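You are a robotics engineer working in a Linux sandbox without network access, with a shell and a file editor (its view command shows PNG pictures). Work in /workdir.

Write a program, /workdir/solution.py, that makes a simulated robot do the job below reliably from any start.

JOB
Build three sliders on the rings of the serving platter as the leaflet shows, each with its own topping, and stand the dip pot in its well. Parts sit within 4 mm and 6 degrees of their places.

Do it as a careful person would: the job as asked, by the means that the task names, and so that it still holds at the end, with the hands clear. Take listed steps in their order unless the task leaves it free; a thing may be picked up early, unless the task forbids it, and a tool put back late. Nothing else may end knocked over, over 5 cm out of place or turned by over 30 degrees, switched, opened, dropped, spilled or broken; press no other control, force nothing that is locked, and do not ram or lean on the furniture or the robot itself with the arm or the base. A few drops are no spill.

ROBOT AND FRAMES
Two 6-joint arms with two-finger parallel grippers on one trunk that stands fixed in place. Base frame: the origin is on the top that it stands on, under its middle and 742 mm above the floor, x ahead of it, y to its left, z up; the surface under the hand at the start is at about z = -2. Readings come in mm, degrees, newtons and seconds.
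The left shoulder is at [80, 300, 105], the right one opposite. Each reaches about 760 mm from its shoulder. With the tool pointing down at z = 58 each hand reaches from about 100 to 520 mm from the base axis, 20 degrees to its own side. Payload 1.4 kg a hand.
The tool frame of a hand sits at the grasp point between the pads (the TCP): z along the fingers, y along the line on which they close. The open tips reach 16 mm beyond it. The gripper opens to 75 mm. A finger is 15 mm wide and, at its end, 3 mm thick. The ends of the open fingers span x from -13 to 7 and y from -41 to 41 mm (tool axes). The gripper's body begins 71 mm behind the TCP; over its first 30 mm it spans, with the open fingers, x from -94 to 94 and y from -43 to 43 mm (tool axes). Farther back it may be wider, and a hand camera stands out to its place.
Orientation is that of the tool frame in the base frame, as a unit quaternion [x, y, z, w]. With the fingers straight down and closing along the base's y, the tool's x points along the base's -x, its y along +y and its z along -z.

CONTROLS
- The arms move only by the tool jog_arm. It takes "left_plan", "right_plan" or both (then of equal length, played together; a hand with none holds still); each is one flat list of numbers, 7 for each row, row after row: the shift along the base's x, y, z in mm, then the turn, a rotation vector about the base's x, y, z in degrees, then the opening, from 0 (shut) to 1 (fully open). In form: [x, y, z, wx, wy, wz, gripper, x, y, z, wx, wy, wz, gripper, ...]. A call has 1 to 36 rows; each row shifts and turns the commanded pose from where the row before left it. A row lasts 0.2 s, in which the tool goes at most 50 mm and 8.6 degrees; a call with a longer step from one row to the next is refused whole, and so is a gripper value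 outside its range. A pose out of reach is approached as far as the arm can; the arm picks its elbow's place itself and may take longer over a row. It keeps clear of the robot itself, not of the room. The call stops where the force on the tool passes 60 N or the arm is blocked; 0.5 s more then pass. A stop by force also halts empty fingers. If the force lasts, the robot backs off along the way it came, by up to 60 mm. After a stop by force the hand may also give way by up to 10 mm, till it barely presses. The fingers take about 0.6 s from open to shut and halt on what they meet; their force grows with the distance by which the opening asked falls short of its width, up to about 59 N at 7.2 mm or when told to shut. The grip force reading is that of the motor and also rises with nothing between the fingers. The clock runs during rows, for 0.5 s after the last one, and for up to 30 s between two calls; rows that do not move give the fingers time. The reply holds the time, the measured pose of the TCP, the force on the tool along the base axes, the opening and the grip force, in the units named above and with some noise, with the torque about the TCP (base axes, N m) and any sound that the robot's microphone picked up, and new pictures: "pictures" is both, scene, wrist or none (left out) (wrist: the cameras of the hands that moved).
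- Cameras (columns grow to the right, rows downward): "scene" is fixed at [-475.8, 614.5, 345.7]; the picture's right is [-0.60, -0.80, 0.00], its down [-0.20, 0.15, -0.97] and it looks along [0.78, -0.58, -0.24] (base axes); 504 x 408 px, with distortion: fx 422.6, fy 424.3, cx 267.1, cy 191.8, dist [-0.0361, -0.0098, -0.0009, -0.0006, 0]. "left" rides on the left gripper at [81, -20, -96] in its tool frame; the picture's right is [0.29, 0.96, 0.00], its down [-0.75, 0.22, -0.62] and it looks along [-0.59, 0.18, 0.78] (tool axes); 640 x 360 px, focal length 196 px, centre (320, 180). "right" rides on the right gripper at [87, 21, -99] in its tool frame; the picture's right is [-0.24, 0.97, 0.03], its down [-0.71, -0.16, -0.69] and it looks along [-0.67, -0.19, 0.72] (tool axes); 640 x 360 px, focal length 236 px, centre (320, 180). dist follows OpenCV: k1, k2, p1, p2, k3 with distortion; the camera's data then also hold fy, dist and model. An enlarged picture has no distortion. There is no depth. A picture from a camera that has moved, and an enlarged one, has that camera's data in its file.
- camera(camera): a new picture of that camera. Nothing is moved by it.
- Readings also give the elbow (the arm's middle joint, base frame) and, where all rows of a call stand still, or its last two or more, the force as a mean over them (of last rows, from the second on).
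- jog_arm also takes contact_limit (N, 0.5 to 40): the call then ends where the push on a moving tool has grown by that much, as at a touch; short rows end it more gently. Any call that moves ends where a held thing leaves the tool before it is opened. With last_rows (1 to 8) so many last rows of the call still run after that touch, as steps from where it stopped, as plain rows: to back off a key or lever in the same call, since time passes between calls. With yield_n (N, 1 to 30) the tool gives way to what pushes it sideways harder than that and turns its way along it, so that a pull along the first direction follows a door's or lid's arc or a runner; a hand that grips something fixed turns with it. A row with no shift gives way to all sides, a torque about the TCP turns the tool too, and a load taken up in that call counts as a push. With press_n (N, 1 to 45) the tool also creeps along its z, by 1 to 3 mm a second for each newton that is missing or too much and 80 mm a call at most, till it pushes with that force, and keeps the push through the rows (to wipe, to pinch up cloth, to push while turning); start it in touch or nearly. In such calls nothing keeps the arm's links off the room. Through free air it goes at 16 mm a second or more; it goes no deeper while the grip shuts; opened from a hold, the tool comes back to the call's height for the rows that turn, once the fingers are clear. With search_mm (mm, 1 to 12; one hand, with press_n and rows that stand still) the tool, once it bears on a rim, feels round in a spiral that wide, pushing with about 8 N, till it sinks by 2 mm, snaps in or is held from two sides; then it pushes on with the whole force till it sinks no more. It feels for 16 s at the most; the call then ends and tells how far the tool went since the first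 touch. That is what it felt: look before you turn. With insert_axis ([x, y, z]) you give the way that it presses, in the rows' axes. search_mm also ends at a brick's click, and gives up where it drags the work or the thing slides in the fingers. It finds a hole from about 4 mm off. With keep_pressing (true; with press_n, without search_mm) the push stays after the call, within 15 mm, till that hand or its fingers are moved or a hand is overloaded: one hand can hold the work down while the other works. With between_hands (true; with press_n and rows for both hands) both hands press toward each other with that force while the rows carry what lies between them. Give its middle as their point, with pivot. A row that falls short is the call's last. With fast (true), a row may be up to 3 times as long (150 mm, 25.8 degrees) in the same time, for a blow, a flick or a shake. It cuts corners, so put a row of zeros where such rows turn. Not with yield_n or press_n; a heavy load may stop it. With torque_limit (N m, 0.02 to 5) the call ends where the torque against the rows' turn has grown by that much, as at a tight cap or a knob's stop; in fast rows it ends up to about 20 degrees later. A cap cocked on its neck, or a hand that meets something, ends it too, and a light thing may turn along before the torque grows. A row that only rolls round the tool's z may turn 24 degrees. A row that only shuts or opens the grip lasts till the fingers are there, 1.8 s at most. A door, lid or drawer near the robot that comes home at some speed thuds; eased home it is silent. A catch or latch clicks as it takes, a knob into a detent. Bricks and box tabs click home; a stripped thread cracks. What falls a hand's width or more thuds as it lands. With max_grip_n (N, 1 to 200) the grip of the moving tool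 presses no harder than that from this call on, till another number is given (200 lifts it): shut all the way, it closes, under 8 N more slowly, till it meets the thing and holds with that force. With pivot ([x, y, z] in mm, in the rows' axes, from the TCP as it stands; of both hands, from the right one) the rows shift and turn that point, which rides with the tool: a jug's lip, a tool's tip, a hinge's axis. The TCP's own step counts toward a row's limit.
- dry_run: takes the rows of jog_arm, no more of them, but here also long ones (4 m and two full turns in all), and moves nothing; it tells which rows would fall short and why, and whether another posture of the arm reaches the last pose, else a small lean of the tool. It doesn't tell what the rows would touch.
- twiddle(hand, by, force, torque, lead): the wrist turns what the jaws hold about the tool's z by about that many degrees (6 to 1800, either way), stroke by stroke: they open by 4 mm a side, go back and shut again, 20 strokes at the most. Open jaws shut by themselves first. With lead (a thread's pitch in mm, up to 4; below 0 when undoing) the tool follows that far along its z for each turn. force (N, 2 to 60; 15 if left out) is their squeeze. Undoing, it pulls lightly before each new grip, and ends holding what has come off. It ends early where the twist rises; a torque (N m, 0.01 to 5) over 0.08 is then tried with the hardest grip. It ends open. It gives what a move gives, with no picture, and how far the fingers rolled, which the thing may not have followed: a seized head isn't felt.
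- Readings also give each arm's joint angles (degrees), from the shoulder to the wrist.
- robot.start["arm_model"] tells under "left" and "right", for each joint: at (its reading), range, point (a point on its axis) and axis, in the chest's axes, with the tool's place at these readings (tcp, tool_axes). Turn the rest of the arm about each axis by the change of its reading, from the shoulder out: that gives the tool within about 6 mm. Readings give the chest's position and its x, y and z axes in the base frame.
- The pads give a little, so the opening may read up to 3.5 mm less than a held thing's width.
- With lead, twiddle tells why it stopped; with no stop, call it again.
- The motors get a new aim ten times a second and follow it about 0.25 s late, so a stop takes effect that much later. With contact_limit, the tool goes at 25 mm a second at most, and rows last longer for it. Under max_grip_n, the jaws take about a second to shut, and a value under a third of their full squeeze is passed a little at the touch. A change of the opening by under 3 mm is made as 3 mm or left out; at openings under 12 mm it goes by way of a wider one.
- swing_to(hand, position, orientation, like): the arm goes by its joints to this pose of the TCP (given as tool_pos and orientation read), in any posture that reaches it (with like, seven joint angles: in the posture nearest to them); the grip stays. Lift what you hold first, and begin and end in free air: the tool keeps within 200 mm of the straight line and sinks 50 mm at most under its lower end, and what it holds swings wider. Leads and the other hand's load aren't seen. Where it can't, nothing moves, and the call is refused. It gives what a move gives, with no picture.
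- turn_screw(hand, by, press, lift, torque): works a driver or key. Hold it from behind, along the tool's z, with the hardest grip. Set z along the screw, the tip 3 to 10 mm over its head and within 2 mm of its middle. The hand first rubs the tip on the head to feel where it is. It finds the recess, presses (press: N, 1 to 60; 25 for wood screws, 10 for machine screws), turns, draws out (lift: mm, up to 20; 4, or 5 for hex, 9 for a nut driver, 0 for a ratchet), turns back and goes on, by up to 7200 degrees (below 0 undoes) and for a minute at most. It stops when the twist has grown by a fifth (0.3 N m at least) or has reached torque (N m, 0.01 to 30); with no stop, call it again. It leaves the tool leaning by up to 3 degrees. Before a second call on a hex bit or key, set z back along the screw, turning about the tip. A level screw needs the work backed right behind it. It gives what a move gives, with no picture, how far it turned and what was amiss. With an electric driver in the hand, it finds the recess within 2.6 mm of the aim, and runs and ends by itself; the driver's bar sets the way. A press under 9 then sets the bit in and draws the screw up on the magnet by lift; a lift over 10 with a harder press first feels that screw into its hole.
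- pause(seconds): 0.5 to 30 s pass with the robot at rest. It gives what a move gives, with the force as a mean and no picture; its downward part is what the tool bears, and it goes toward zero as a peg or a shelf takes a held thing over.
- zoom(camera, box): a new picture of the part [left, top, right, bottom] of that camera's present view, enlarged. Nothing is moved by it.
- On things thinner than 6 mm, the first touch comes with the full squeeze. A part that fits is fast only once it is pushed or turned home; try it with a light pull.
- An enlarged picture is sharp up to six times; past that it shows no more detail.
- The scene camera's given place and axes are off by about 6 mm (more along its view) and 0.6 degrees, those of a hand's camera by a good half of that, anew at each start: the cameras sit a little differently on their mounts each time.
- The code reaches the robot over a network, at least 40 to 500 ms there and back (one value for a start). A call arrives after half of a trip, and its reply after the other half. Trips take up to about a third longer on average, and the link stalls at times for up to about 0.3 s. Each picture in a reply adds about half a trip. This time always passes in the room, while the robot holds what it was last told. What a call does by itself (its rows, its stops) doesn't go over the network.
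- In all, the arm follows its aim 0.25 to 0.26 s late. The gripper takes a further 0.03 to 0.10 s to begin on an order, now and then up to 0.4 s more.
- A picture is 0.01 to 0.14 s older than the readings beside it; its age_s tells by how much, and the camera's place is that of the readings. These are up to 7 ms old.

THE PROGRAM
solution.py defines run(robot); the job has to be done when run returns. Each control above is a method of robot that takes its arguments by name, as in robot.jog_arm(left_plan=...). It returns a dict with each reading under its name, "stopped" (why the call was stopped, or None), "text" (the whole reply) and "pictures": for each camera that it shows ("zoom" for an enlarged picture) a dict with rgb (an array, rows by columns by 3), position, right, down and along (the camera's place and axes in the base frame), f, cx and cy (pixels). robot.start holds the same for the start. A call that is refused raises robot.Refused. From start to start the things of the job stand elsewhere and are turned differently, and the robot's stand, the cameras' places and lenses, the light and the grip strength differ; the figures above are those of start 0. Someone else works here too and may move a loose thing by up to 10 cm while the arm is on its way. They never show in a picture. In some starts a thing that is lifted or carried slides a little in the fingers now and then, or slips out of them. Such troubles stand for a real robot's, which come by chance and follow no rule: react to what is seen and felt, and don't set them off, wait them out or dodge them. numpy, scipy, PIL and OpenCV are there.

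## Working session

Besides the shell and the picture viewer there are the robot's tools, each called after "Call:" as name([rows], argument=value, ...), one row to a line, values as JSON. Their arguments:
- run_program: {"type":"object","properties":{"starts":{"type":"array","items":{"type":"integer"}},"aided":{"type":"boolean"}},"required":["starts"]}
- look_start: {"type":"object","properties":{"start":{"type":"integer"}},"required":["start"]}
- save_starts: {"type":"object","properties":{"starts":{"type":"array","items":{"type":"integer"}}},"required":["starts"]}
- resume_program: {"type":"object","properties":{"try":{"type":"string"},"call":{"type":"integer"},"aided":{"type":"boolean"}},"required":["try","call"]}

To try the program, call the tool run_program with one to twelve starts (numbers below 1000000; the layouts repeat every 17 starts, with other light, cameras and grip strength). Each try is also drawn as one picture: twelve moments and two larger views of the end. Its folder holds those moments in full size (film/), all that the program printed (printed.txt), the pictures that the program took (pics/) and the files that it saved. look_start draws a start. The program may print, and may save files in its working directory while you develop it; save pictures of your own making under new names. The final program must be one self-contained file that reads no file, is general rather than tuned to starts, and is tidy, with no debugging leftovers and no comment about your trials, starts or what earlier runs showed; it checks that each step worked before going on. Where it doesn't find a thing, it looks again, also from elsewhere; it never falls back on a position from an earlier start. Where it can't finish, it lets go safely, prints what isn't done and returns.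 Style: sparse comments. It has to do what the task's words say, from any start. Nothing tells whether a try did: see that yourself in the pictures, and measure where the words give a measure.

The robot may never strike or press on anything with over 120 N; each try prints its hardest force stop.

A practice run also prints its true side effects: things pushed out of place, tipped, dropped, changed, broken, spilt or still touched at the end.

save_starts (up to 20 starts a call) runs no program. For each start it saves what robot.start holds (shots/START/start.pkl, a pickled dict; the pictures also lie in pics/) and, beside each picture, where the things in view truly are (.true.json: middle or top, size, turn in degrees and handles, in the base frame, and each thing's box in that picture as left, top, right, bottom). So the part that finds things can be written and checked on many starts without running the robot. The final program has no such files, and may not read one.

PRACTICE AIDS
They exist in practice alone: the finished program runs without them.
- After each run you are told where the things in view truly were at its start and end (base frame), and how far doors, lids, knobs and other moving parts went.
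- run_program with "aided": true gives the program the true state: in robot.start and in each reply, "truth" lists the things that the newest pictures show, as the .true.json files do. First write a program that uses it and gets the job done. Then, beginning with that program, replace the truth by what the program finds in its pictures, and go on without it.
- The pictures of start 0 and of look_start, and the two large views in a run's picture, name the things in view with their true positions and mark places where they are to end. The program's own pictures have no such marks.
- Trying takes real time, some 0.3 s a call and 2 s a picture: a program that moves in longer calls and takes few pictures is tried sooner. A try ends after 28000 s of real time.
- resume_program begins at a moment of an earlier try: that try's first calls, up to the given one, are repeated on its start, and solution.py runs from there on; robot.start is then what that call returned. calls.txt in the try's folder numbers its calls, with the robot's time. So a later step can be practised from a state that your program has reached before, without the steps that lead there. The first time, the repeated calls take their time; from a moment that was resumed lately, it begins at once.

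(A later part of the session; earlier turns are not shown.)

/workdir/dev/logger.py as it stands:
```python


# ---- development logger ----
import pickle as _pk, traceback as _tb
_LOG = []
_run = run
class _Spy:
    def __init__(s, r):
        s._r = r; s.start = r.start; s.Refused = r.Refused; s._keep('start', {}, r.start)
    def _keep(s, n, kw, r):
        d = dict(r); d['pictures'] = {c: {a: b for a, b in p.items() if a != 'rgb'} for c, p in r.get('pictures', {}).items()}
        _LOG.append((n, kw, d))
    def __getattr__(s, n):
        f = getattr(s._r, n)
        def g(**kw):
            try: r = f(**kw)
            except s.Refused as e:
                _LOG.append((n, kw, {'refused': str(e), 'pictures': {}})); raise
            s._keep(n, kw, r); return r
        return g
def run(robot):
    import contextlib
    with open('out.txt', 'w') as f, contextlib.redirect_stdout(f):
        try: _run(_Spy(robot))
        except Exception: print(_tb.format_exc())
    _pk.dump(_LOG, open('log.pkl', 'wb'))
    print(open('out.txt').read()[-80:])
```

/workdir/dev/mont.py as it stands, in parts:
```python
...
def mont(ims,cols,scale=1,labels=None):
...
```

Call:
run_program(starts=[102,103,104,105,106,107,108,109,110], aided=true)

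```text
start 102: the program ran to its end; ended at 62 s after 29 calls; force stops 0; side effects: none; picture: runs/007_start102/film.png
truly, at the start (base frame, mm): serving platter middle [270.0, 80.0, 6.0], turned -17.0 degrees; bottom bun middle [213.0, 454.0, 9.0], turned -145.0 degrees; fried patty middle [320.0, 460.0, 8.0], turned -84.0 degrees; tomato slice middle [270.0, -280.0, 6.0], turned 22.0 degrees; sesame top bun middle [423.0, 320.0, 14.0], turned 149.0 degrees; bottom bun middle [204.0, 366.0, 9.0], turned 16.0 degrees; fried patty middle [328.0, 382.0, 8.0], turned -34.0 degrees; onion slice middle [308.0, -369.0, 6.0], turned -29.0 degrees; sesame top bun middle [375.0, -274.0, 14.0], turned -150.0 degrees; bottom bun middle [253.0, 291.0, 9.0], turned 72.0 degrees; fried patty middle [336.0, 304.0, 8.0], turned 16.0 degrees; pineapple slice middle [278.0, -215.0, 6.0], turned 21.0 degrees; sesame top bun middle [390.0, -349.0, 14.0], turned -59.0 degrees; dip pot middle [386.0, -179.0, 18.0], turned -52.0 degrees; cream tray middle [376.0, -276.0, 3.0], turned -79.0 degrees; white tray middle [314.0, 381.0, 3.0], turned -84.0 degrees
truly, at the end (base frame, mm): serving platter middle [270.0, 80.0, 6.0], turned -17.0 degrees; bottom bun middle [213.0, 454.0, 9.0], turned -145.0 degrees; fried patty middle [320.0, 460.0, 8.0], turned -84.0 degrees; tomato slice middle [270.0, -280.0, 6.0], turned 22.0 degrees; sesame top bun middle [423.0, 320.0, 14.0], turned 149.0 degrees; bottom bun middle [204.0, 366.0, 9.0], turned 16.0 degrees; fried patty middle [328.0, 382.0, 8.0], turned -34.0 degrees; onion slice middle [308.0, -369.0, 6.0], turned -29.0 degrees; sesame top bun middle [375.0, -274.0, 14.0], turned -150.0 degrees; bottom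 bun middle [253.0, 291.0, 9.0], turned 72.0 degrees; fried patty middle [336.0, 304.0, 8.0], turned 16.0 degrees; pineapple slice middle [278.0, -215.0, 6.0], turned 21.0 degrees; sesame top bun middle [390.0, -349.0, 14.0], turned -59.0 degrees; dip pot middle [386.0, -179.0, 18.0], turned -52.0 degrees; white tray middle [314.0, 381.0, 3.0], turned -84.0 degrees; cream tray middle [376.0, -276.0, 3.0], turned -79.0 degrees
] err [ 2.2  1.3 -3.1] [ 0.3 -0.6 -0.5] [-0.2, 0.4, -1.6] 75.0 0.1 None []
done

start 103: the program ran to its end; ended at 59 s after 28 calls; force stops 0; side effects: none; picture: runs/007_start103/film.png
truly, at the start (base frame, mm): serving platter middle [251.0, 17.0, 2.0], turned -44.0 degrees; bottom bun middle [255.0, 424.0, 5.0], turned 77.0 degrees; fried patty middle [345.0, 416.0, 4.0], turned -91.0 degrees; tomato slice middle [233.0, 242.0, 2.0], turned -155.0 degrees; sesame top bun middle [419.0, 279.0, 11.0], turned 18.0 degrees; bottom bun middle [253.0, 317.0, 5.0], turned 155.0 degrees; fried patty middle [344.0, 337.0, 4.0], turned -41.0 degrees; onion slice middle [254.0, -417.0, 2.0], turned -42.0 degrees; sesame top bun middle [337.0, -340.0, 11.0], turned 169.0 degrees; bottom bun middle [237.0, -343.0, 5.0], turned -175.0 degrees; fried patty middle [342.0, 259.0, 4.0], turned 9.0 degrees; pineapple slice middle [260.0, -259.0, 2.0], turned 8.0 degrees; sesame top bun middle [338.0, -428.0, 11.0], turned -91.0 degrees; dip pot middle [372.0, -265.0, 15.0], turned 100.0 degrees; cream tray middle [341.0, -341.0, -2.0], turned -92.0 degrees; white tray middle [330.0, 338.0, -2.0], turned -91.0 degrees
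truly, at the end (base frame, mm): serving platter middle [251.0, 17.0, 2.0], turned -44.0 degrees; bottom bun middle [255.0, 424.0, 5.0], turned 77.0 degrees; fried patty middle [345.0, 416.0, 4.0], turned -91.0 degrees; tomato slice middle [233.0, 242.0, 2.0], turned -155.0 degrees; sesame top bun middle [419.0, 279.0, 11.0], turned 18.0 degrees; bottom bun middle [253.0, 317.0, 5.0], turned 155.0 degrees; fried patty middle [344.0, 337.0, 4.0], turned -41.0 degrees; onion slice middle [254.0, -417.0, 2.0], turned -42.0 degrees; sesame top bun middle [337.0, -340.0, 11.0], turned 169.0 degrees; bottom bun middle [237.0, -343.0, 5.0], turned -175.0 degrees; fried patty middle [342.0, 259.0, 4.0], turned 9.0 degrees; pineapple slice middle [260.0, -259.0, 2.0], turned 8.0 degrees; sesame top bun middle [338.0, -428.0, 11.0], turned -91.0 degrees; dip pot middle [372.0, -265.0, 15.0], turned 100.0 degrees; white tray middle [330.0, 338.0, -2.0], turned -91.0 degrees; cream tray middle [341.0, -341.0, -2.0], turned -92.0 degrees
.] err [ 2.7 -2.6 -2.1] [-0.5  0.1  0.6] [0.4, 0.1, -1.5] 74.9 0.1 None []
done

start 104: the program ran to its end; ended at 49 s after 26 calls; force stops 0; side effects: none; picture: runs/007_start104/film.png
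truly, at the start (base frame, mm): serving platter middle [297.0, -193.0, 3.0], turned -155.0 degrees; bottom bun middle [278.0, 200.0, 6.0], turned 159.0 degrees; fried patty middle [358.0, 218.0, 5.0], turned -88.0 degrees; tomato slice middle [272.0, 129.0, 3.0], turned 36.0 degrees; sesame top bun middle [357.0, -422.0, 11.0], turned 26.0 degrees; bottom bun middle [249.0, -494.0, 6.0], turned 180.0 degrees; fried patty middle [361.0, 134.0, 5.0], turned -38.0 degrees; onion slice middle [278.0, -582.0, 3.0], turned -38.0 degrees; sesame top bun middle [372.0, -520.0, 11.0], turned 52.0 degrees; bottom bun middle [245.0, 46.0, 6.0], turned -113.0 degrees; fried patty middle [363.0, 51.0, 5.0], turned 12.0 degrees; pineapple slice middle [273.0, -415.0, 3.0], turned 12.0 degrees; sesame top bun middle [450.0, 56.0, 11.0], turned 112.0 degrees; dip pot middle [357.0, -586.0, 15.0], turned 94.0 degrees; napkin middle [335.0, 400.0, 19.0], its own corners [[370.0, 447.0, -6.0], [211.0, 411.0, 2.0], [369.0, 332.0, 30.0], [459.0, 361.0, -4.0]], 21% lying open; cream tray middle [365.0, -496.0, 0.0], turned -88.0 degrees
truly, at the end (base frame, mm): serving platter middle [297.0, -193.0, 3.0], turned -155.0 degrees; fried patty middle [358.0, 218.0, 5.0], turned -88.0 degrees; tomato slice middle [272.0, 129.0, 3.0], turned 36.0 degrees; sesame top bun middle [357.0, -422.0, 11.0], turned 26.0 degrees; bottom bun middle [249.0, -494.0, 6.0], turned 180.0 degrees; fried patty middle [361.0, 134.0, 5.0], turned -38.0 degrees; onion slice middle [278.0, -582.0, 3.0], turned -38.0 degrees; sesame top bun middle [372.0, -520.0, 11.0], turned 52.0 degrees; bottom bun middle [245.0, 46.0, 6.0], turned -113.0 degrees; fried patty middle [363.0, 51.0, 5.0], turned 12.0 degrees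; pineapple slice middle [273.0, -415.0, 3.0], turned 12.0 degrees; sesame top bun middle [450.0, 56.0, 11.0], turned 112.0 degrees; dip pot middle [357.0, -586.0, 15.0], turned 94.0 degrees; napkin middle [335.0, 400.0, 19.0], its own corners [[370.0, 447.0, -6.0], [211.0, 411.0, 2.0], [369.0, 332.0, 30.0], [459.0, 361.0, -4.0]], 21% lying open; white tray middle [346.0, 134.0, 0.0], turned -88.0 degrees; cream tray middle [365.0, -496.0, 0.0], turned -88.0 degrees
] err [ 2.1  0.4 -1.1] [-0.3 -0.5 -0.7] [-0.4, 0.7, -0.9] 75.0 0.1 None []
done

start 105: the program ran to its end; ended at 53 s after 27 calls; force stops 0; side effects: none; picture: runs/007_start105/film.png
truly, at the start (base frame, mm): serving platter middle [344.0, -207.0, 9.0], turned 95.0 degrees; bottom bun middle [262.0, -552.0, 12.0], turned 62.0 degrees; fried patty middle [375.0, 190.0, 11.0], turned -90.0 degrees; tomato slice middle [279.0, 175.0, 8.0], turned -55.0 degrees; sesame top bun middle [349.0, -613.0, 18.0], turned -92.0 degrees; bottom bun middle [265.0, 96.0, 12.0], turned 63.0 degrees; fried patty middle [376.0, 108.0, 11.0], turned -40.0 degrees; onion slice middle [263.0, -622.0, 8.0], turned -38.0 degrees; sesame top bun middle [371.0, -542.0, 18.0], turned 102.0 degrees; bottom bun middle [300.0, 19.0, 12.0], turned -160.0 degrees; fried patty middle [376.0, 26.0, 11.0], turned 10.0 degrees; pineapple slice middle [258.0, -459.0, 9.0], turned 12.0 degrees; sesame top bun middle [463.0, 64.0, 18.0], turned 68.0 degrees; dip pot middle [373.0, -454.0, 22.0], turned 25.0 degrees; napkin middle [351.0, 369.0, 25.0], its own corners [[388.0, 415.0, 0.0], [227.0, 385.0, 8.0], [383.0, 299.0, 35.0], [473.0, 325.0, 2.0]], 21% lying open; cream tray middle [348.0, -538.0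, 5.0], turned -88.0 degrees
truly, at the end (base frame, mm): serving platter middle [344.0, -207.0, 9.0], turned 95.0 degrees; bottom bun middle [262.0, -552.0, 12.0], turned 62.0 degrees; tomato slice middle [279.0, 175.0, 8.0], turned -55.0 degrees; sesame top bun middle [349.0, -613.0, 18.0], turned -92.0 degrees; bottom bun middle [265.0, 96.0, 12.0], turned 63.0 degrees; fried patty middle [376.0, 108.0, 11.0], turned -40.0 degrees; onion slice middle [263.0, -622.0, 8.0], turned -38.0 degrees; sesame top bun middle [371.0, -542.0, 18.0], turned 102.0 degrees; bottom bun middle [300.0, 19.0, 12.0], turned -160.0 degrees; fried patty middle [376.0, 26.0, 11.0], turned 10.0 degrees; pineapple slice middle [258.0, -459.0, 9.0], turned 12.0 degrees; sesame top bun middle [463.0, 64.0, 18.0], turned 68.0 degrees; dip pot middle [373.0, -454.0, 22.0], turned 25.0 degrees; napkin middle [351.0, 369.0, 25.0], its own corners [[388.0, 415.0, 0.0], [227.0, 385.0, 8.0], [383.0, 299.0, 35.0], [473.0, 325.0, 2.0]], 21% lying open; white tray middle [361.0, 108.0, 5.0], turned -90.0 degrees; cream tray middle [348.0, -538.0, 5.0], turned -88.0 degrees
] err [ 1.4 -1.5  0.4] [-0.2  0.1  0.5] [0.0, -0.3, -1.4] 74.7 0.1 None []
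done

start 106: the program ran to its end; ended at 72 s after 30 calls; force stops 0; side effects: none; picture: runs/007_start106/film.png
truly, at the start (base frame, mm): serving platter middle [303.0, 52.0, 8.0], turned 85.0 degrees; bottom bun middle [316.0, 468.0, 11.0], turned -94.0 degrees; fried patty middle [398.0, 478.0, 10.0], turned -90.0 degrees; tomato slice middle [283.0, 313.0, 8.0], turned -115.0 degrees; sesame top bun middle [386.0, -179.0, 17.0], turned -92.0 degrees; bottom bun middle [295.0, 385.0, 11.0], turned -111.0 degrees; fried patty middle [398.0, 398.0, 10.0], turned -40.0 degrees; onion slice middle [290.0, -327.0, 8.0], turned -42.0 degrees; sesame top bun middle [377.0, -252.0, 17.0], turned -86.0 degrees; bottom bun middle [285.0, -253.0, 11.0], turned 175.0 degrees; fried patty middle [398.0, 318.0, 10.0], turned 10.0 degrees; sesame top bun middle [364.0, -332.0, 17.0], turned 117.0 degrees; dip pot middle [480.0, 321.0, 21.0], turned 145.0 degrees; cream tray middle [378.0, -250.0, 5.0], turned -92.0 degrees; white tray middle [383.0, 398.0, 5.0], turned -90.0 degrees; slider platter leaflet middle [643.0, 83.0, 132.0], turned -90.0 degrees
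truly, at the end (base frame, mm): serving platter middle [303.0, 52.0, 8.0], turned 85.0 degrees; bottom bun middle [316.0, 468.0, 11.0], turned -94.0 degrees; fried patty middle [398.0, 478.0, 10.0], turned -90.0 degrees; tomato slice middle [283.0, 313.0, 8.0], turned -115.0 degrees; sesame top bun middle [386.0, -179.0, 17.0], turned -92.0 degrees; bottom bun middle [295.0, 385.0, 11.0], turned -111.0 degrees; fried patty middle [398.0, 398.0, 10.0], turned -40.0 degrees; onion slice middle [290.0, -327.0, 8.0], turned -42.0 degrees; sesame top bun middle [377.0, -252.0, 17.0], turned -86.0 degrees; bottom bun middle [285.0, -253.0, 11.0], turned 175.0 degrees; fried patty middle [398.0, 318.0, 10.0], turned 10.0 degrees; pineapple slice middle [295.0, -167.0, 8.0], turned 8.0 degrees; sesame top bun middle [364.0, -332.0, 17.0], turned 117.0 degrees; dip pot middle [480.0, 321.0, 21.0], turned 145.0 degrees; cream tray middle [378.0, -250.0, 5.0], turned -92.0 degrees; white tray middle [383.0, 398.0, 5.0], turned -90.0 degrees
 err [-0.3  1.1 -0.2] [ 0.1 -0.5 -0.3] [-1.9, -0.4, -1.5] 75.1 0.0 None []
done

start 107: the program ran to its end; ended at 62 s after 27 calls; force stops 0; side effects: none; picture: runs/007_start107/film.png
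truly, at the start (base frame, mm): serving platter middle [248.0, 113.0, 8.0], turned -25.0 degrees; bottom bun middle [187.0, 523.0, 11.0], turned -151.0 degrees; fried patty middle [280.0, 526.0, 10.0], turned -83.0 degrees; tomato slice middle [246.0, -246.0, 8.0], turned -152.0 degrees; sesame top bun middle [409.0, 385.0, 17.0], turned -170.0 degrees; bottom bun middle [173.0, 448.0, 11.0], turned 99.0 degrees; fried patty middle [290.0, 442.0, 10.0], turned -33.0 degrees; onion slice middle [271.0, -330.0, 8.0], turned -34.0 degrees; sesame top bun middle [356.0, -166.0, 17.0], turned -49.0 degrees; bottom bun middle [190.0, 341.0, 11.0], turned -130.0 degrees; fried patty middle [300.0, 359.0, 10.0], turned 17.0 degrees; pineapple slice middle [254.0, -163.0, 9.0], turned 16.0 degrees; sesame top bun middle [396.0, -298.0, 17.0], turned -108.0 degrees; dip pot middle [384.0, -224.0, 20.0], turned -136.0 degrees; cream tray middle [352.0, -237.0, 5.0], turned -84.0 degrees; slider platter leaflet middle [572.0, 159.0, 132.0], turned -83.0 degrees
truly, at the end (base frame, mm): serving platter middle [248.0, 113.0, 8.0], turned -25.0 degrees; bottom bun middle [187.0, 523.0, 11.0], turned -151.0 degrees; fried patty middle [280.0, 526.0, 10.0], turned -83.0 degrees; tomato slice middle [246.0, -246.0, 8.0], turned -152.0 degrees; bottom bun middle [173.0, 448.0, 11.0], turned 99.0 degrees; fried patty middle [290.0, 442.0, 10.0], turned -33.0 degrees; onion slice middle [271.0, -330.0, 8.0], turned -34.0 degrees; sesame top bun middle [356.0, -166.0, 17.0], turned -49.0 degrees; bottom bun middle [190.0, 341.0, 11.0], turned -130.0 degrees; fried patty middle [300.0, 359.0, 10.0], turned 17.0 degrees; pineapple slice middle [254.0, -163.0, 9.0], turned 16.0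 degrees; sesame top bun middle [396.0, -298.0, 17.0], turned -108.0 degrees; dip pot middle [384.0, -224.0, 20.0], turned -136.0 degrees; cream tray middle [352.0, -237.0, 5.0], turned -84.0 degrees; white tray middle [275.0, 441.0, 5.0], turned -83.0 degrees; slider platter leaflet middle [572.0, 159.0, 132.0], turned -83.0 degrees
] err [ 1.4 -0.4 -0.2] [ 0.1 -0.1 -0.5] [-0.1, 0.2, -0.8] 74.5 0.0 None []
done

start 108: the program ran to its end; ended at 65 s after 30 calls; force stops 0; side effects: none; picture: runs/007_start108/film.png
truly, at the start (base frame, mm): serving platter middle [242.0, 42.0, 5.0], turned -8.0 degrees; bottom bun middle [249.0, 431.0, 8.0], turned 130.0 degrees; fried patty middle [361.0, 443.0, 7.0], turned -88.0 degrees; tomato slice middle [284.0, 350.0, 5.0], turned -59.0 degrees; sesame top bun middle [448.0, 296.0, 14.0], turned 179.0 degrees; bottom bun middle [307.0, -324.0, 8.0], turned 99.0 degrees; fried patty middle [365.0, 361.0, 7.0], turned -38.0 degrees; onion slice middle [307.0, -398.0, 5.0], turned -47.0 degrees; sesame top bun middle [410.0, -330.0, 14.0], turned -55.0 degrees; bottom bun middle [255.0, 278.0, 8.0], turned -147.0 degrees; fried patty middle [368.0, 278.0, 7.0], turned 12.0 degrees; pineapple slice middle [328.0, -235.0, 6.0], turned 3.0 degrees; sesame top bun middle [402.0, -419.0, 14.0], turned 159.0 degrees; dip pot middle [422.0, -256.0, 18.0], turned 32.0 degrees; cream tray middle [405.0, -328.0, 2.0], turned -97.0 degrees; white tray middle [350.0, 360.0, 2.0], turned -88.0 degrees
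truly, at the end (base frame, mm): serving platter middle [242.0, 42.0, 5.0], turned -8.0 degrees; bottom bun middle [249.0, 431.0, 8.0], turned 130.0 degrees; fried patty middle [361.0, 443.0, 7.0], turned -88.0 degrees; tomato slice middle [284.0, 350.0, 5.0], turned -59.0 degrees; sesame top bun middle [448.0, 296.0, 14.0], turned 179.0 degrees; bottom bun middle [307.0, -324.0, 8.0], turned 99.0 degrees; fried patty middle [365.0, 361.0, 7.0], turned -38.0 degrees; onion slice middle [307.0, -398.0, 5.0], turned -47.0 degrees; sesame top bun middle [410.0, -330.0, 14.0], turned -55.0 degrees; bottom bun middle [255.0, 278.0, 8.0], turned -147.0 degrees; fried patty middle [368.0, 278.0, 7.0], turned 12.0 degrees; pineapple slice middle [328.0, -235.0, 6.0], turned 3.0 degrees; sesame top bun middle [402.0, -419.0, 14.0], turned 159.0 degrees; dip pot middle [422.0, -256.0, 18.0], turned 32.0 degrees; white tray middle [350.0, 360.0, 2.0], turned -88.0 degrees; cream tray middle [405.0, -328.0, 2.0], turned -97.0 degrees
] err [ 1.1 -0.3 -0.2] [ 0.1 -0.3 -0.6] [-1.9, 0.2, -0.9] 75.0 0.1 None []
done

start 109: the program ran to its end; ended at 66 s after 30 calls; force stops 0; side effects: none; picture: runs/007_start109/film.png
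truly, at the start (base frame, mm): serving platter middle [236.0, 23.0, 5.0], turned -22.0 degrees; bottom bun middle [262.0, -320.0, 8.0], turned 168.0 degrees; fried patty middle [395.0, 375.0, 7.0], turned -94.0 degrees; tomato slice middle [273.0, 376.0, 5.0], turned 6.0 degrees; sesame top bun middle [331.0, -253.0, 14.0], turned -84.0 degrees; bottom bun middle [263.0, 294.0, 8.0], turned 102.0 degrees; fried patty middle [389.0, 292.0, 7.0], turned -44.0 degrees; onion slice middle [238.0, -413.0, 5.0], turned -44.0 degrees; sesame top bun middle [473.0, 220.0, 14.0], turned -120.0 degrees; bottom bun middle [291.0, 223.0, 8.0], turned 5.0 degrees; fried patty middle [384.0, 209.0, 7.0], turned 6.0 degrees; pineapple slice middle [249.0, -247.0, 6.0], turned 6.0 degrees; sesame top bun middle [337.0, -325.0, 14.0], turned -87.0 degrees; dip pot middle [351.0, -419.0, 18.0], turned -143.0 degrees; white tray middle [375.0, 293.0, 2.0], turned -94.0 degrees; cream tray middle [332.0, -336.0, 2.0], turned -94.0 degrees
truly, at the end (base frame, mm): serving platter middle [236.0, 23.0, 5.0], turned -22.0 degrees; bottom bun middle [211.0, -330.0, 8.0], turned 167.0 degrees; fried patty middle [395.0, 375.0, 7.0], turned -94.0 degrees; tomato slice middle [273.0, 376.0, 5.0], turned 6.0 degrees; sesame top bun middle [331.0, -253.0, 14.0], turned -84.0 degrees; bottom bun middle [263.0, 294.0, 8.0], turned 102.0 degrees; onion slice middle [238.0, -413.0, 5.0], turned -44.0 degrees; bottom bun middle [291.0, 223.0, 8.0], turned 5.0 degrees; fried patty middle [384.0, 209.0, 7.0], turned 6.0 degrees; pineapple slice middle [249.0, -247.0, 6.0], turned 6.0 degrees; sesame top bun middle [337.0, -325.0, 14.0], turned -87.0 degrees; dip pot middle [351.0, -419.0,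 18.0], turned -143.0 degrees; cream tray middle [332.0, -336.0, 2.0], turned -94.0 degrees; white tray middle [375.0, 293.0, 2.0], turned -94.0 degrees; napkin middle [381.0, 548.0, 22.0], its own corners [[420.0, 592.0, -3.0], [258.0, 571.0, 5.0], [409.0, 477.0, 32.0], [500.0, 497.0, -1.0]], 21% lying open; slider platter leaflet middle [613.0, -39.0, 129.0], turned -94.0 degrees
50.] err [0.9 2.1 1.3] [ 0.   0.  -0.2] [-0.3, 0.6, -1.3] 75.1 0.0 None []
done

start 110: the program ran to its end; ended at 63 s after 28 calls; force stops 0; side effects: none; picture: runs/007_start110/film.png
truly, at the start (base frame, mm): serving platter middle [332.0, 128.0, 7.0], turned 16.0 degrees; bottom bun middle [326.0, 503.0, 9.0], turned 175.0 degrees; fried patty middle [419.0, 497.0, 8.0], turned -95.0 degrees; tomato slice middle [288.0, 345.0, 6.0], turned -7.0 degrees; sesame top bun middle [362.0, -221.0, 15.0], turned 97.0 degrees; bottom bun middle [324.0, 415.0, 9.0], turned 157.0 degrees; fried patty middle [411.0, 413.0, 8.0], turned -45.0 degrees; onion slice middle [238.0, -287.0, 6.0], turned -45.0 degrees; sesame top bun middle [494.0, 366.0, 15.0], turned 114.0 degrees; fried patty middle [403.0, 330.0, 8.0], turned 5.0 degrees; pineapple slice middle [254.0, -121.0, 7.0], turned 5.0 degrees; sesame top bun middle [352.0, -307.0, 15.0], turned 75.0 degrees; dip pot middle [359.0, -150.0, 20.0], turned -59.0 degrees; white tray middle [396.0, 415.0, 3.0], turned -96.0 degrees; cream tray middle [335.0, -212.0, 3.0], turned -95.0 degrees; slider platter leaflet middle [625.0, 76.0, 130.0], turned -96.0 degrees
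truly, at the end (base frame, mm): serving platter middle [332.0, 128.0, 7.0], turned 16.0 degrees; bottom bun middle [326.0, 503.0, 9.0], turned 175.0 degrees; fried patty middle [419.0, 497.0, 8.0], turned -95.0 degrees; tomato slice middle [288.0, 345.0, 6.0], turned -7.0 degrees; sesame top bun middle [362.0, -221.0, 15.0], turned 97.0 degrees; bottom bun middle [324.0, 415.0, 9.0], turned 157.0 degrees; fried patty middle [411.0, 413.0, 8.0], turned -45.0 degrees; onion slice middle [238.0, -287.0, 6.0], turned -45.0 degrees; sesame top bun middle [494.0, 366.0, 15.0], turned 114.0 degrees; bottom bun middle [256.0, -209.0, 9.0], turned 59.0 degrees; fried patty middle [403.0, 330.0, 8.0], turned 5.0 degrees; pineapple slice middle [254.0, -121.0, 7.0], turned 5.0 degrees; sesame top bun middle [352.0, -307.0, 15.0], turned 75.0 degrees; dip pot middle [359.0, -150.0, 20.0], turned -59.0 degrees; cream tray middle [335.0, -212.0, 3.0], turned -95.0 degrees; white tray middle [396.0, 415.0, 3.0], turned -96.0 degrees
.] err [ 2.3 -0.6 -1.2] [ 0.3 -0.2 -0.6] [0.0, 0.3, -0.6] 74.5 0.2 None []
done
```

Call:
run_program(starts=[111,112,113,114,115,116,117,118], aided=true)

```text
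start 111: the program ran to its end; ended at 58 s after 30 calls; force stops 0; side effects: none; picture: runs/008_start111/film.png
truly, at the start (base frame, mm): serving platter middle [312.0, -80.0, 1.0], turned -157.0 degrees; bottom bun middle [297.0, -393.0, 4.0], turned 36.0 degrees; fried patty middle [358.0, 329.0, 3.0], turned -87.0 degrees; tomato slice middle [241.0, 327.0, 1.0], turned 137.0 degrees; sesame top bun middle [384.0, -320.0, 10.0], turned -126.0 degrees; bottom bun middle [252.0, 244.0, 4.0], turned -12.0 degrees; fried patty middle [363.0, 247.0, 3.0], turned -37.0 degrees; onion slice middle [295.0, -475.0, 1.0], turned -41.0 degrees; sesame top bun middle [458.0, 211.0, 10.0], turned 150.0 degrees; bottom bun middle [271.0, 170.0, 4.0], turned -32.0 degrees; fried patty middle [368.0, 165.0, 3.0], turned 13.0 degrees; pineapple slice middle [298.0, -311.0, 1.0], turned 9.0 degrees; sesame top bun middle [399.0, -462.0, 10.0], turned 16.0 degrees; dip pot middle [410.0, -392.0, 14.0], turned 3.0 degrees; white tray middle [348.0, 246.0, -2.0], turned -87.0 degrees; cream tray middle [385.0, -395.0, -2.0], turned -91.0 degrees
truly, at the end (base frame, mm): serving platter middle [312.0, -80.0, 1.0], turned -157.0 degrees; bottom bun middle [297.0, -393.0, 4.0], turned 36.0 degrees; fried patty middle [358.0, 329.0, 3.0], turned -87.0 degrees; tomato slice middle [241.0, 327.0, 1.0], turned 137.0 degrees; sesame top bun middle [384.0, -320.0, 10.0], turned -126.0 degrees; bottom bun middle [252.0, 244.0, 4.0], turned -12.0 degrees; fried patty middle [363.0, 247.0, 3.0], turned -37.0 degrees; onion slice middle [295.0, -475.0, 1.0], turned -41.0 degrees; bottom bun middle [271.0, 170.0, 4.0], turned -32.0 degrees; fried patty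 middle [368.0, 165.0, 3.0], turned 13.0 degrees; pineapple slice middle [298.0, -311.0, 1.0], turned 9.0 degrees; sesame top bun middle [399.0, -462.0, 10.0], turned 16.0 degrees; dip pot middle [410.0, -392.0, 14.0], turned 3.0 degrees; white tray middle [348.0, 246.0, -2.0], turned -87.0 degrees; cream tray middle [385.0, -395.0, -2.0], turned -91.0 degrees; napkin middle [331.0, 508.0, 17.0], its own corners [[365.0, 556.0, -7.0], [207.0, 517.0, 0.0], [367.0, 440.0, 28.0], [455.0, 471.0, -6.0]], 21% lying open
.] err [ 1.3 -3.4  0.1] [-0.3 -0.3 -0.6] [0.5, 0.0, -1.2] 74.5 0.1 None []
done

start 112: the program ran to its end; ended at 55 s after 28 calls; force stops 0; side effects: none; picture: runs/008_start112/film.png
truly, at the start (base frame, mm): serving platter middle [286.0, -49.0, 2.0], turned -19.0 degrees; bottom bun middle [281.0, 330.0, 5.0], turned -122.0 degrees; fried patty middle [366.0, 334.0, 4.0], turned -92.0 degrees; tomato slice middle [237.0, -369.0, 2.0], turned 149.0 degrees; sesame top bun middle [432.0, 209.0, 11.0], turned 111.0 degrees; bottom bun middle [270.0, 258.0, 5.0], turned 98.0 degrees; fried patty middle [362.0, 252.0, 4.0], turned -42.0 degrees; onion slice middle [229.0, -455.0, 2.0], turned -42.0 degrees; sesame top bun middle [353.0, -370.0, 11.0], turned -89.0 degrees; bottom bun middle [261.0, 179.0, 5.0], turned -81.0 degrees; fried patty middle [359.0, 170.0, 4.0], turned 8.0 degrees; pineapple slice middle [236.0, -291.0, 2.0], turned 8.0 degrees; sesame top bun middle [333.0, -475.0, 11.0], turned 55.0 degrees; dip pot middle [339.0, -296.0, 16.0], turned -48.0 degrees; white tray middle [348.0, 252.0, -2.0], turned -92.0 degrees; cream tray middle [320.0, -377.0, -2.0], turned -92.0 degrees
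truly, at the end (base frame, mm): serving platter middle [286.0, -49.0, 2.0], turned -19.0 degrees; bottom bun middle [281.0, 330.0, 5.0], turned -122.0 degrees; fried patty middle [366.0, 334.0, 4.0], turned -92.0 degrees; tomato slice middle [237.0, -369.0, 2.0], turned 149.0 degrees; sesame top bun middle [432.0, 209.0, 11.0], turned 111.0 degrees; bottom bun middle [270.0, 258.0, 5.0], turned 98.0 degrees; fried patty middle [362.0, 252.0, 4.0], turned -42.0 degrees; onion slice middle [229.0, -455.0, 2.0], turned -42.0 degrees; sesame top bun middle [353.0, -370.0, 11.0], turned -89.0 degrees; bottom bun middle [261.0, 179.0, 5.0], turned -81.0 degrees; fried patty middle [359.0, 170.0, 4.0], turned 8.0 degrees; pineapple slice middle [236.0, -291.0, 2.0], turned 8.0 degrees; sesame top bun middle [333.0, -475.0, 11.0], turned 55.0 degrees; dip pot middle [339.0, -296.0, 16.0], turned -48.0 degrees; cream tray middle [320.0, -377.0, -2.0], turned -92.0 degrees; white tray middle [348.0, 252.0, -2.0], turned -92.0 degrees
 err [ 1.4  3.3 -3.3] [ 0.1 -0.1 -0.8] [-0.9, -0.5, -1.0] 74.5 0.1 None []
done

start 113: the program ran to its end; ended at 70 s after 28 calls; force stops 0; side effects: none; picture: runs/008_start113/film.png
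truly, at the start (base frame, mm): serving platter middle [216.0, 120.0, 7.0], turned -170.0 degrees; bottom bun middle [250.0, 505.0, 10.0], turned -71.0 degrees; fried patty middle [332.0, 509.0, 9.0], turned -89.0 degrees; tomato slice middle [250.0, -224.0, 7.0], turned 125.0 degrees; sesame top bun middle [375.0, -132.0, 15.0], turned -150.0 degrees; bottom bun middle [257.0, 419.0, 10.0], turned -149.0 degrees; fried patty middle [333.0, 428.0, 9.0], turned -39.0 degrees; onion slice middle [282.0, -296.0, 7.0], turned -34.0 degrees; sesame top bun middle [389.0, -201.0, 15.0], turned 6.0 degrees; bottom bun middle [231.0, 357.0, 10.0], turned -92.0 degrees; fried patty middle [334.0, 346.0, 9.0], turned 11.0 degrees; pineapple slice middle [265.0, -134.0, 7.0], turned 16.0 degrees; sesame top bun middle [371.0, -295.0, 15.0], turned -40.0 degrees; dip pot middle [448.0, 367.0, 19.0], turned -150.0 degrees; cream tray middle [361.0, -206.0, 4.0], turned -84.0 degrees; white tray middle [319.0, 427.0, 4.0], turned -89.0 degrees
truly, at the end (base frame, mm): serving platter middle [216.0, 120.0, 7.0], turned -170.0 degrees; bottom bun middle [250.0, 505.0, 10.0], turned -71.0 degrees; fried patty middle [332.0, 509.0, 9.0], turned -89.0 degrees; tomato slice middle [250.0, -224.0, 7.0], turned 125.0 degrees; sesame top bun middle [331.0, -162.0, 15.0], turned -151.0 degrees; bottom bun middle [257.0, 419.0, 10.0], turned -149.0 degrees; fried patty middle [333.0, 428.0, 9.0], turned -39.0 degrees; onion slice middle [282.0, -296.0, 7.0], turned -34.0 degrees; sesame top bun middle [389.0, -201.0, 15.0], turned 6.0 degrees; bottom bun middle [231.0, 357.0, 10.0], turned -92.0 degrees; fried patty middle [334.0, 346.0, 9.0], turned 11.0 degrees; pineapple slice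 middle [265.0, -134.0, 7.0], turned 16.0 degrees; sesame top bun middle [371.0, -295.0, 15.0], turned -40.0 degrees; dip pot middle [448.0, 367.0, 19.0], turned -150.0 degrees; cream tray middle [361.0, -206.0, 4.0], turned -84.0 degrees; white tray middle [319.0, 427.0, 4.0], turned -89.0 degrees
 err [ 1.9 -1.7 -0.2] [-0.2 -0.6 -0.2] [-2.4, -0.1, -1.7] 74.8 0.0 None []
done

start 114: the program ran to its end; ended at 59 s after 28 calls; force stops 0; side effects: none; picture: runs/008_start114/film.png
truly, at the start (base frame, mm): serving platter middle [219.0, 63.0, -1.0], turned -179.0 degrees; bottom bun middle [182.0, 366.0, 2.0], turned 171.0 degrees; fried patty middle [295.0, 389.0, 1.0], turned -83.0 degrees; tomato slice middle [266.0, -328.0, -1.0], turned 49.0 degrees; sesame top bun middle [369.0, -219.0, 8.0], turned -72.0 degrees; bottom bun middle [218.0, 307.0, 2.0], turned 128.0 degrees; fried patty middle [306.0, 311.0, 1.0], turned -33.0 degrees; onion slice middle [262.0, -392.0, -1.0], turned -40.0 degrees; sesame top bun middle [366.0, -377.0, 8.0], turned 14.0 degrees; bottom bun middle [190.0, 217.0, 2.0], turned -114.0 degrees; fried patty middle [316.0, 232.0, 1.0], turned 17.0 degrees; pineapple slice middle [261.0, -233.0, -1.0], turned 10.0 degrees; sesame top bun middle [395.0, 280.0, 8.0], turned -72.0 degrees; dip pot middle [375.0, -311.0, 12.0], turned -174.0 degrees; cream tray middle [347.0, -312.0, -4.0], turned -90.0 degrees; white tray middle [292.0, 309.0, -4.0], turned -83.0 degrees
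truly, at the end (base frame, mm): serving platter middle [219.0, 63.0, -1.0], turned -179.0 degrees; bottom bun middle [182.0, 366.0, 2.0], turned 171.0 degrees; fried patty middle [295.0, 389.0, 1.0], turned -83.0 degrees; tomato slice middle [266.0, -328.0, -1.0], turned 49.0 degrees; sesame top bun middle [369.0, -219.0, 8.0], turned -72.0 degrees; bottom bun middle [218.0, 307.0, 2.0], turned 128.0 degrees; fried patty middle [306.0, 311.0, 1.0], turned -33.0 degrees; onion slice middle [262.0, -392.0, -1.0], turned -40.0 degrees; sesame top bun middle [366.0, -377.0, 8.0], turned 14.0 degrees; bottom bun middle [190.0, 217.0, 2.0], turned -114.0 degrees; fried patty middle [316.0, 232.0, 1.0], turned 17.0 degrees; pineapple slice middle [261.0, -233.0, -1.0], turned 10.0 degrees; sesame top bun middle [395.0, 280.0, 8.0], turned -72.0 degrees; dip pot middle [375.0, -311.0, 12.0], turned -174.0 degrees; white tray middle [292.0, 309.0, -4.0], turned -83.0 degrees; cream tray middle [347.0, -312.0, -4.0], turned -90.0 degrees
] err [-0.5 -0.2 -2.2] [-0.2 -0.3 -0.6] [-1.5, 1.3, -1.4] 74.9 0.2 None []
done

start 115: the program ran to its end; ended at 58 s after 26 calls; force stops 0; side effects: none; picture: runs/008_start115/film.png
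truly, at the start (base frame, mm): serving platter middle [274.0, 179.0, 0.0], turned 171.0 degrees; bottom bun middle [255.0, -236.0, 3.0], turned -117.0 degrees; fried patty middle [442.0, 510.0, 2.0], turned -97.0 degrees; tomato slice middle [337.0, 532.0, 0.0], turned -7.0 degrees; sesame top bun middle [361.0, -152.0, 9.0], turned -139.0 degrees; bottom bun middle [322.0, 453.0, 3.0], turned 153.0 degrees; fried patty middle [433.0, 430.0, 2.0], turned -47.0 degrees; onion slice middle [244.0, -306.0, 0.0], turned -48.0 degrees; sesame top bun middle [376.0, -232.0, 9.0], turned 114.0 degrees; bottom bun middle [332.0, 355.0, 3.0], turned 67.0 degrees; fried patty middle [423.0, 350.0, 2.0], turned 3.0 degrees; sesame top bun middle [503.0, 346.0, 9.0], turned 105.0 degrees; dip pot middle [355.0, -303.0, 13.0], turned 34.0 degrees; cream tray middle [341.0, -238.0, -3.0], turned -98.0 degrees; white tray middle [419.0, 432.0, -3.0], turned -97.0 degrees; slider platter leaflet middle [653.0, 80.0, 124.0], turned -96.0 degrees
truly, at the end (base frame, mm): serving platter middle [274.0, 179.0, 0.0], turned 171.0 degrees; bottom bun middle [255.0, -236.0, 3.0], turned -117.0 degrees; fried patty middle [442.0, 510.0, 2.0], turned -97.0 degrees; tomato slice middle [337.0, 532.0, 0.0], turned -7.0 degrees; sesame top bun middle [361.0, -152.0, 9.0], turned -139.0 degrees; bottom bun middle [322.0, 453.0, 3.0], turned 153.0 degrees; fried patty middle [433.0, 430.0, 2.0], turned -47.0 degrees; onion slice middle [244.0, -306.0, 0.0], turned -48.0 degrees; sesame top bun middle [376.0, -232.0, 9.0], turned 114.0 degrees; bottom bun middle [332.0, 355.0, 3.0], turned 67.0 degrees; fried patty middle [423.0, 350.0, 2.0], turned 3.0 degrees; pineapple slice middle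 [266.0, -147.0, 0.0], turned 2.0 degrees; sesame top bun middle [503.0, 346.0, 9.0], turned 105.0 degrees; dip pot middle [355.0, -303.0, 13.0], turned 34.0 degrees; cream tray middle [341.0, -238.0, -3.0], turned -98.0 degrees; white tray middle [419.0, 432.0, -3.0], turned -97.0 degrees
 err [ 2.8  0.6 -1.2] [ 0.2 -0.3 -0.6] [-1.4, -0.4, -1.3] 74.9 0.0 None []
done

start 116: the program ran to its end; ended at 59 s after 30 calls; force stops 0; side effects: none; picture: runs/008_start116/film.png
truly, at the start (base frame, mm): serving platter middle [344.0, 14.0, 3.0], turned -171.0 degrees; bottom bun middle [297.0, 397.0, 5.0], turned 73.0 degrees; fried patty middle [406.0, 374.0, 4.0], turned -97.0 degrees; tomato slice middle [283.0, -370.0, 2.0], turned 17.0 degrees; sesame top bun middle [388.0, -308.0, 12.0], turned 75.0 degrees; bottom bun middle [300.0, 312.0, 5.0], turned 49.0 degrees; fried patty middle [397.0, 295.0, 4.0], turned -47.0 degrees; onion slice middle [263.0, -457.0, 2.0], turned -46.0 degrees; sesame top bun middle [385.0, -391.0, 12.0], turned -54.0 degrees; bottom bun middle [286.0, 236.0, 5.0], turned -118.0 degrees; fried patty middle [387.0, 215.0, 4.0], turned 3.0 degrees; sesame top bun middle [379.0, -469.0, 12.0], turned 109.0 degrees; dip pot middle [471.0, 210.0, 16.0], turned 148.0 degrees; white tray middle [382.0, 297.0, -1.0], turned -97.0 degrees; cream tray middle [356.0, -386.0, -1.0], turned -96.0 degrees; napkin middle [404.0, 548.0, 19.0], its own corners [[445.0, 591.0, -6.0], [282.0, 576.0, 1.0], [429.0, 477.0, 29.0], [521.0, 494.0, -4.0]], 21% lying open
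truly, at the end (base frame, mm): serving platter middle [344.0, 14.0, 3.0], turned -171.0 degrees; bottom bun middle [297.0, 397.0, 5.0], turned 73.0 degrees; fried patty middle [406.0, 374.0, 4.0], turned -97.0 degrees; tomato slice middle [283.0, -370.0, 2.0], turned 17.0 degrees; sesame top bun middle [388.0, -308.0, 12.0], turned 75.0 degrees; bottom bun middle [300.0, 312.0, 5.0], turned 49.0 degrees; fried patty middle [397.0, 295.0, 4.0], turned -47.0 degrees; onion slice middle [263.0, -457.0, 2.0], turned -46.0 degrees; sesame top bun middle [385.0, -391.0, 12.0], turned -54.0 degrees; bottom bun middle [286.0, 236.0, 5.0], turned -118.0 degrees; fried patty middle [387.0, 215.0, 4.0], turned 3.0 degrees; pineapple slice middle [279.0, -298.0, 3.0], turned 4.0 degrees; sesame top bun middle [379.0, -469.0, 12.0], turned 109.0 degrees; dip pot middle [471.0, 210.0, 16.0], turned 148.0 degrees; white tray middle [382.0, 297.0, -1.0], turned -97.0 degrees; cream tray middle [356.0, -386.0, -1.0], turned -96.0 degrees
] err [ 0.2 -1.  -1.6] [ 0.5 -0.2 -0.5] [-0.6, 0.1, -1.4] 75.0 0.2 None []
done

start 117: the program ran to its end; ended at 55 s after 27 calls; force stops 0; side effects: none; picture: runs/008_start117/film.png
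truly, at the start (base frame, mm): serving platter middle [285.0, 145.0, 4.0], turned -168.0 degrees; bottom bun middle [240.0, 404.0, 7.0], turned 93.0 degrees; fried patty middle [323.0, 500.0, 6.0], turned -83.0 degrees; tomato slice middle [224.0, 471.0, 4.0], turned -102.0 degrees; sesame top bun middle [418.0, -119.0, 13.0], turned -75.0 degrees; bottom bun middle [304.0, -212.0, 7.0], turned 43.0 degrees; fried patty middle [333.0, 417.0, 6.0], turned -33.0 degrees; onion slice middle [318.0, -304.0, 4.0], turned -33.0 degrees; sesame top bun middle [420.0, -215.0, 13.0], turned -168.0 degrees; bottom bun middle [253.0, 324.0, 7.0], turned 45.0 degrees; fried patty middle [344.0, 334.0, 6.0], turned 17.0 degrees; pineapple slice middle [297.0, -138.0, 4.0], turned 17.0 degrees; sesame top bun middle [422.0, -302.0, 13.0], turned 153.0 degrees; dip pot middle [450.0, 372.0, 17.0], turned 162.0 degrees; cream tray middle [397.0, -210.0, 1.0], turned -83.0 degrees; white tray middle [318.0, 415.0, 1.0], turned -83.0 degrees
truly, at the end (base frame, mm): serving platter middle [285.0, 145.0, 4.0], turned -168.0 degrees; bottom bun middle [240.0, 404.0, 7.0], turned 93.0 degrees; fried patty middle [323.0, 500.0, 6.0], turned -83.0 degrees; tomato slice middle [224.0, 471.0, 4.0], turned -102.0 degrees; sesame top bun middle [418.0, -119.0, 13.0], turned -75.0 degrees; bottom bun middle [304.0, -212.0, 7.0], turned 43.0 degrees; fried patty middle [333.0, 417.0, 6.0], turned -33.0 degrees; onion slice middle [318.0, -304.0, 4.0], turned -33.0 degrees; sesame top bun middle [420.0, -215.0, 13.0], turned -168.0 degrees; bottom bun middle [253.0, 324.0, 7.0], turned 45.0 degrees; fried patty middle [344.0, 334.0, 6.0], turned 17.0 degrees; pineapple slice middle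 [297.0, -138.0, 4.0], turned 17.0 degrees; sesame top bun middle [422.0, -302.0, 13.0], turned 153.0 degrees; dip pot middle [450.0, 372.0, 17.0], turned 162.0 degrees; white tray middle [318.0, 415.0, 1.0], turned -83.0 degrees; cream tray middle [397.0, -210.0, 1.0], turned -83.0 degrees
] err [ 3.   0.1 -2.6] [-0.3 -0.6 -0.6] [-2.1, 0.3, -1.0] 75.0 0.2 None []
done

start 118: the program ran to its end; ended at 57 s after 28 calls; force stops 0; side effects: none; picture: runs/008_start118/film.png
truly, at the start (base frame, mm): serving platter middle [307.0, 63.0, 3.0], turned 9.0 degrees; bottom bun middle [185.0, 473.0, 5.0], turned -85.0 degrees; fried patty middle [304.0, 469.0, 4.0], turned -85.0 degrees; tomato slice middle [251.0, -232.0, 2.0], turned -63.0 degrees; sesame top bun middle [345.0, -149.0, 11.0], turned -88.0 degrees; bottom bun middle [193.0, 391.0, 5.0], turned 131.0 degrees; fried patty middle [311.0, 391.0, 4.0], turned -35.0 degrees; onion slice middle [255.0, -310.0, 2.0], turned -37.0 degrees; sesame top bun middle [396.0, 359.0, 11.0], turned 31.0 degrees; bottom bun middle [228.0, 315.0, 5.0], turned -125.0 degrees; fried patty middle [317.0, 313.0, 4.0], turned 15.0 degrees; pineapple slice middle [247.0, -154.0, 3.0], turned 13.0 degrees; sesame top bun middle [373.0, -296.0, 11.0], turned 31.0 degrees; dip pot middle [327.0, -216.0, 15.0], turned 17.0 degrees; cream tray middle [335.0, -228.0, -1.0], turned -87.0 degrees; white tray middle [297.0, 390.0, -1.0], turned -85.0 degrees
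truly, at the end (base frame, mm): serving platter middle [307.0, 63.0, 3.0], turned 9.0 degrees; bottom bun middle [185.0, 473.0, 5.0], turned -85.0 degrees; fried patty middle [304.0, 469.0, 4.0], turned -85.0 degrees; tomato slice middle [251.0, -232.0, 2.0], turned -63.0 degrees; sesame top bun middle [345.0, -149.0, 11.0], turned -88.0 degrees; bottom bun middle [193.0, 391.0, 5.0], turned 131.0 degrees; fried patty middle [311.0, 391.0, 4.0], turned -35.0 degrees; onion slice middle [255.0, -310.0, 2.0], turned -37.0 degrees; sesame top bun middle [396.0, 359.0, 11.0], turned 31.0 degrees; bottom bun middle [228.0, 315.0, 5.0], turned -125.0 degrees; fried patty middle [317.0, 313.0, 4.0], turned 15.0 degrees; pineapple slice middle [247.0, -154.0, 3.0], turned 13.0 degrees; sesame top bun middle [373.0, -296.0, 11.0], turned 31.0 degrees; dip pot middle [392.0, -223.0, 15.0], turned 19.0 degrees; white tray middle [297.0, 390.0, -1.0], turned -85.0 degrees; cream tray middle [335.0, -228.0, -1.0], turned -87.0 degrees
 err [-0.2  0.7 -0.4] [ 0.2 -0.1 -0.7] [-0.2, -0.6, -1.0] 75.1 0.0 None []
done
```

```bash
cd /workdir
cat > dev/load.py <<'E'
import pickle,glob,cv2,numpy as np,os
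def load(d):
    L=pickle.load(open(d+'/log.pkl','rb'))
    F={c:sorted(glob.glob(f'{d}/pics/*_{c}.png'),key=lambda f:int(os.path.basename(f).split('_')[0])) for c in('left','right','scene','zoom')}
    for n,kw,r in L:
        for c,p in r['pictures'].items():
            p['file']=F[c].pop(0);p['rgb']=cv2.imread(p['file'])[...,::-1].copy()
    assert not any(F.values())
    return L
def views(L):
    """hand-camera views with the last readings and accumulated truth"""
    last=None;out=[]
    for n,kw,r in L:
        if 'time' in r:last=r
        for c,p in r['pictures'].items():
            h=kw['camera'] if c=='zoom' else c
            out.append(dict(hand=h,pic=p,read=last,truth=r.get('truth'),zoom=c=='zoom',call=n))
    return out
DATA=sorted(glob.glob('/workdir/runs/00[78]_start*'))
E
python3 - <<'E'
import sys; sys.path.insert(0,'dev')
from load import *; from mont import mont
ims=[]
for d in DATA:
    v=[v for v in views(load(d)) if v['zoom']][0]
    ims.append(v['pic']['rgb'][::-1,::-1,::-1])
cv2.imwrite('dev/m1.png',mont(ims,4,0.72,[d[-3:] for d in DATA]))
E
```

```text
(no output)
```

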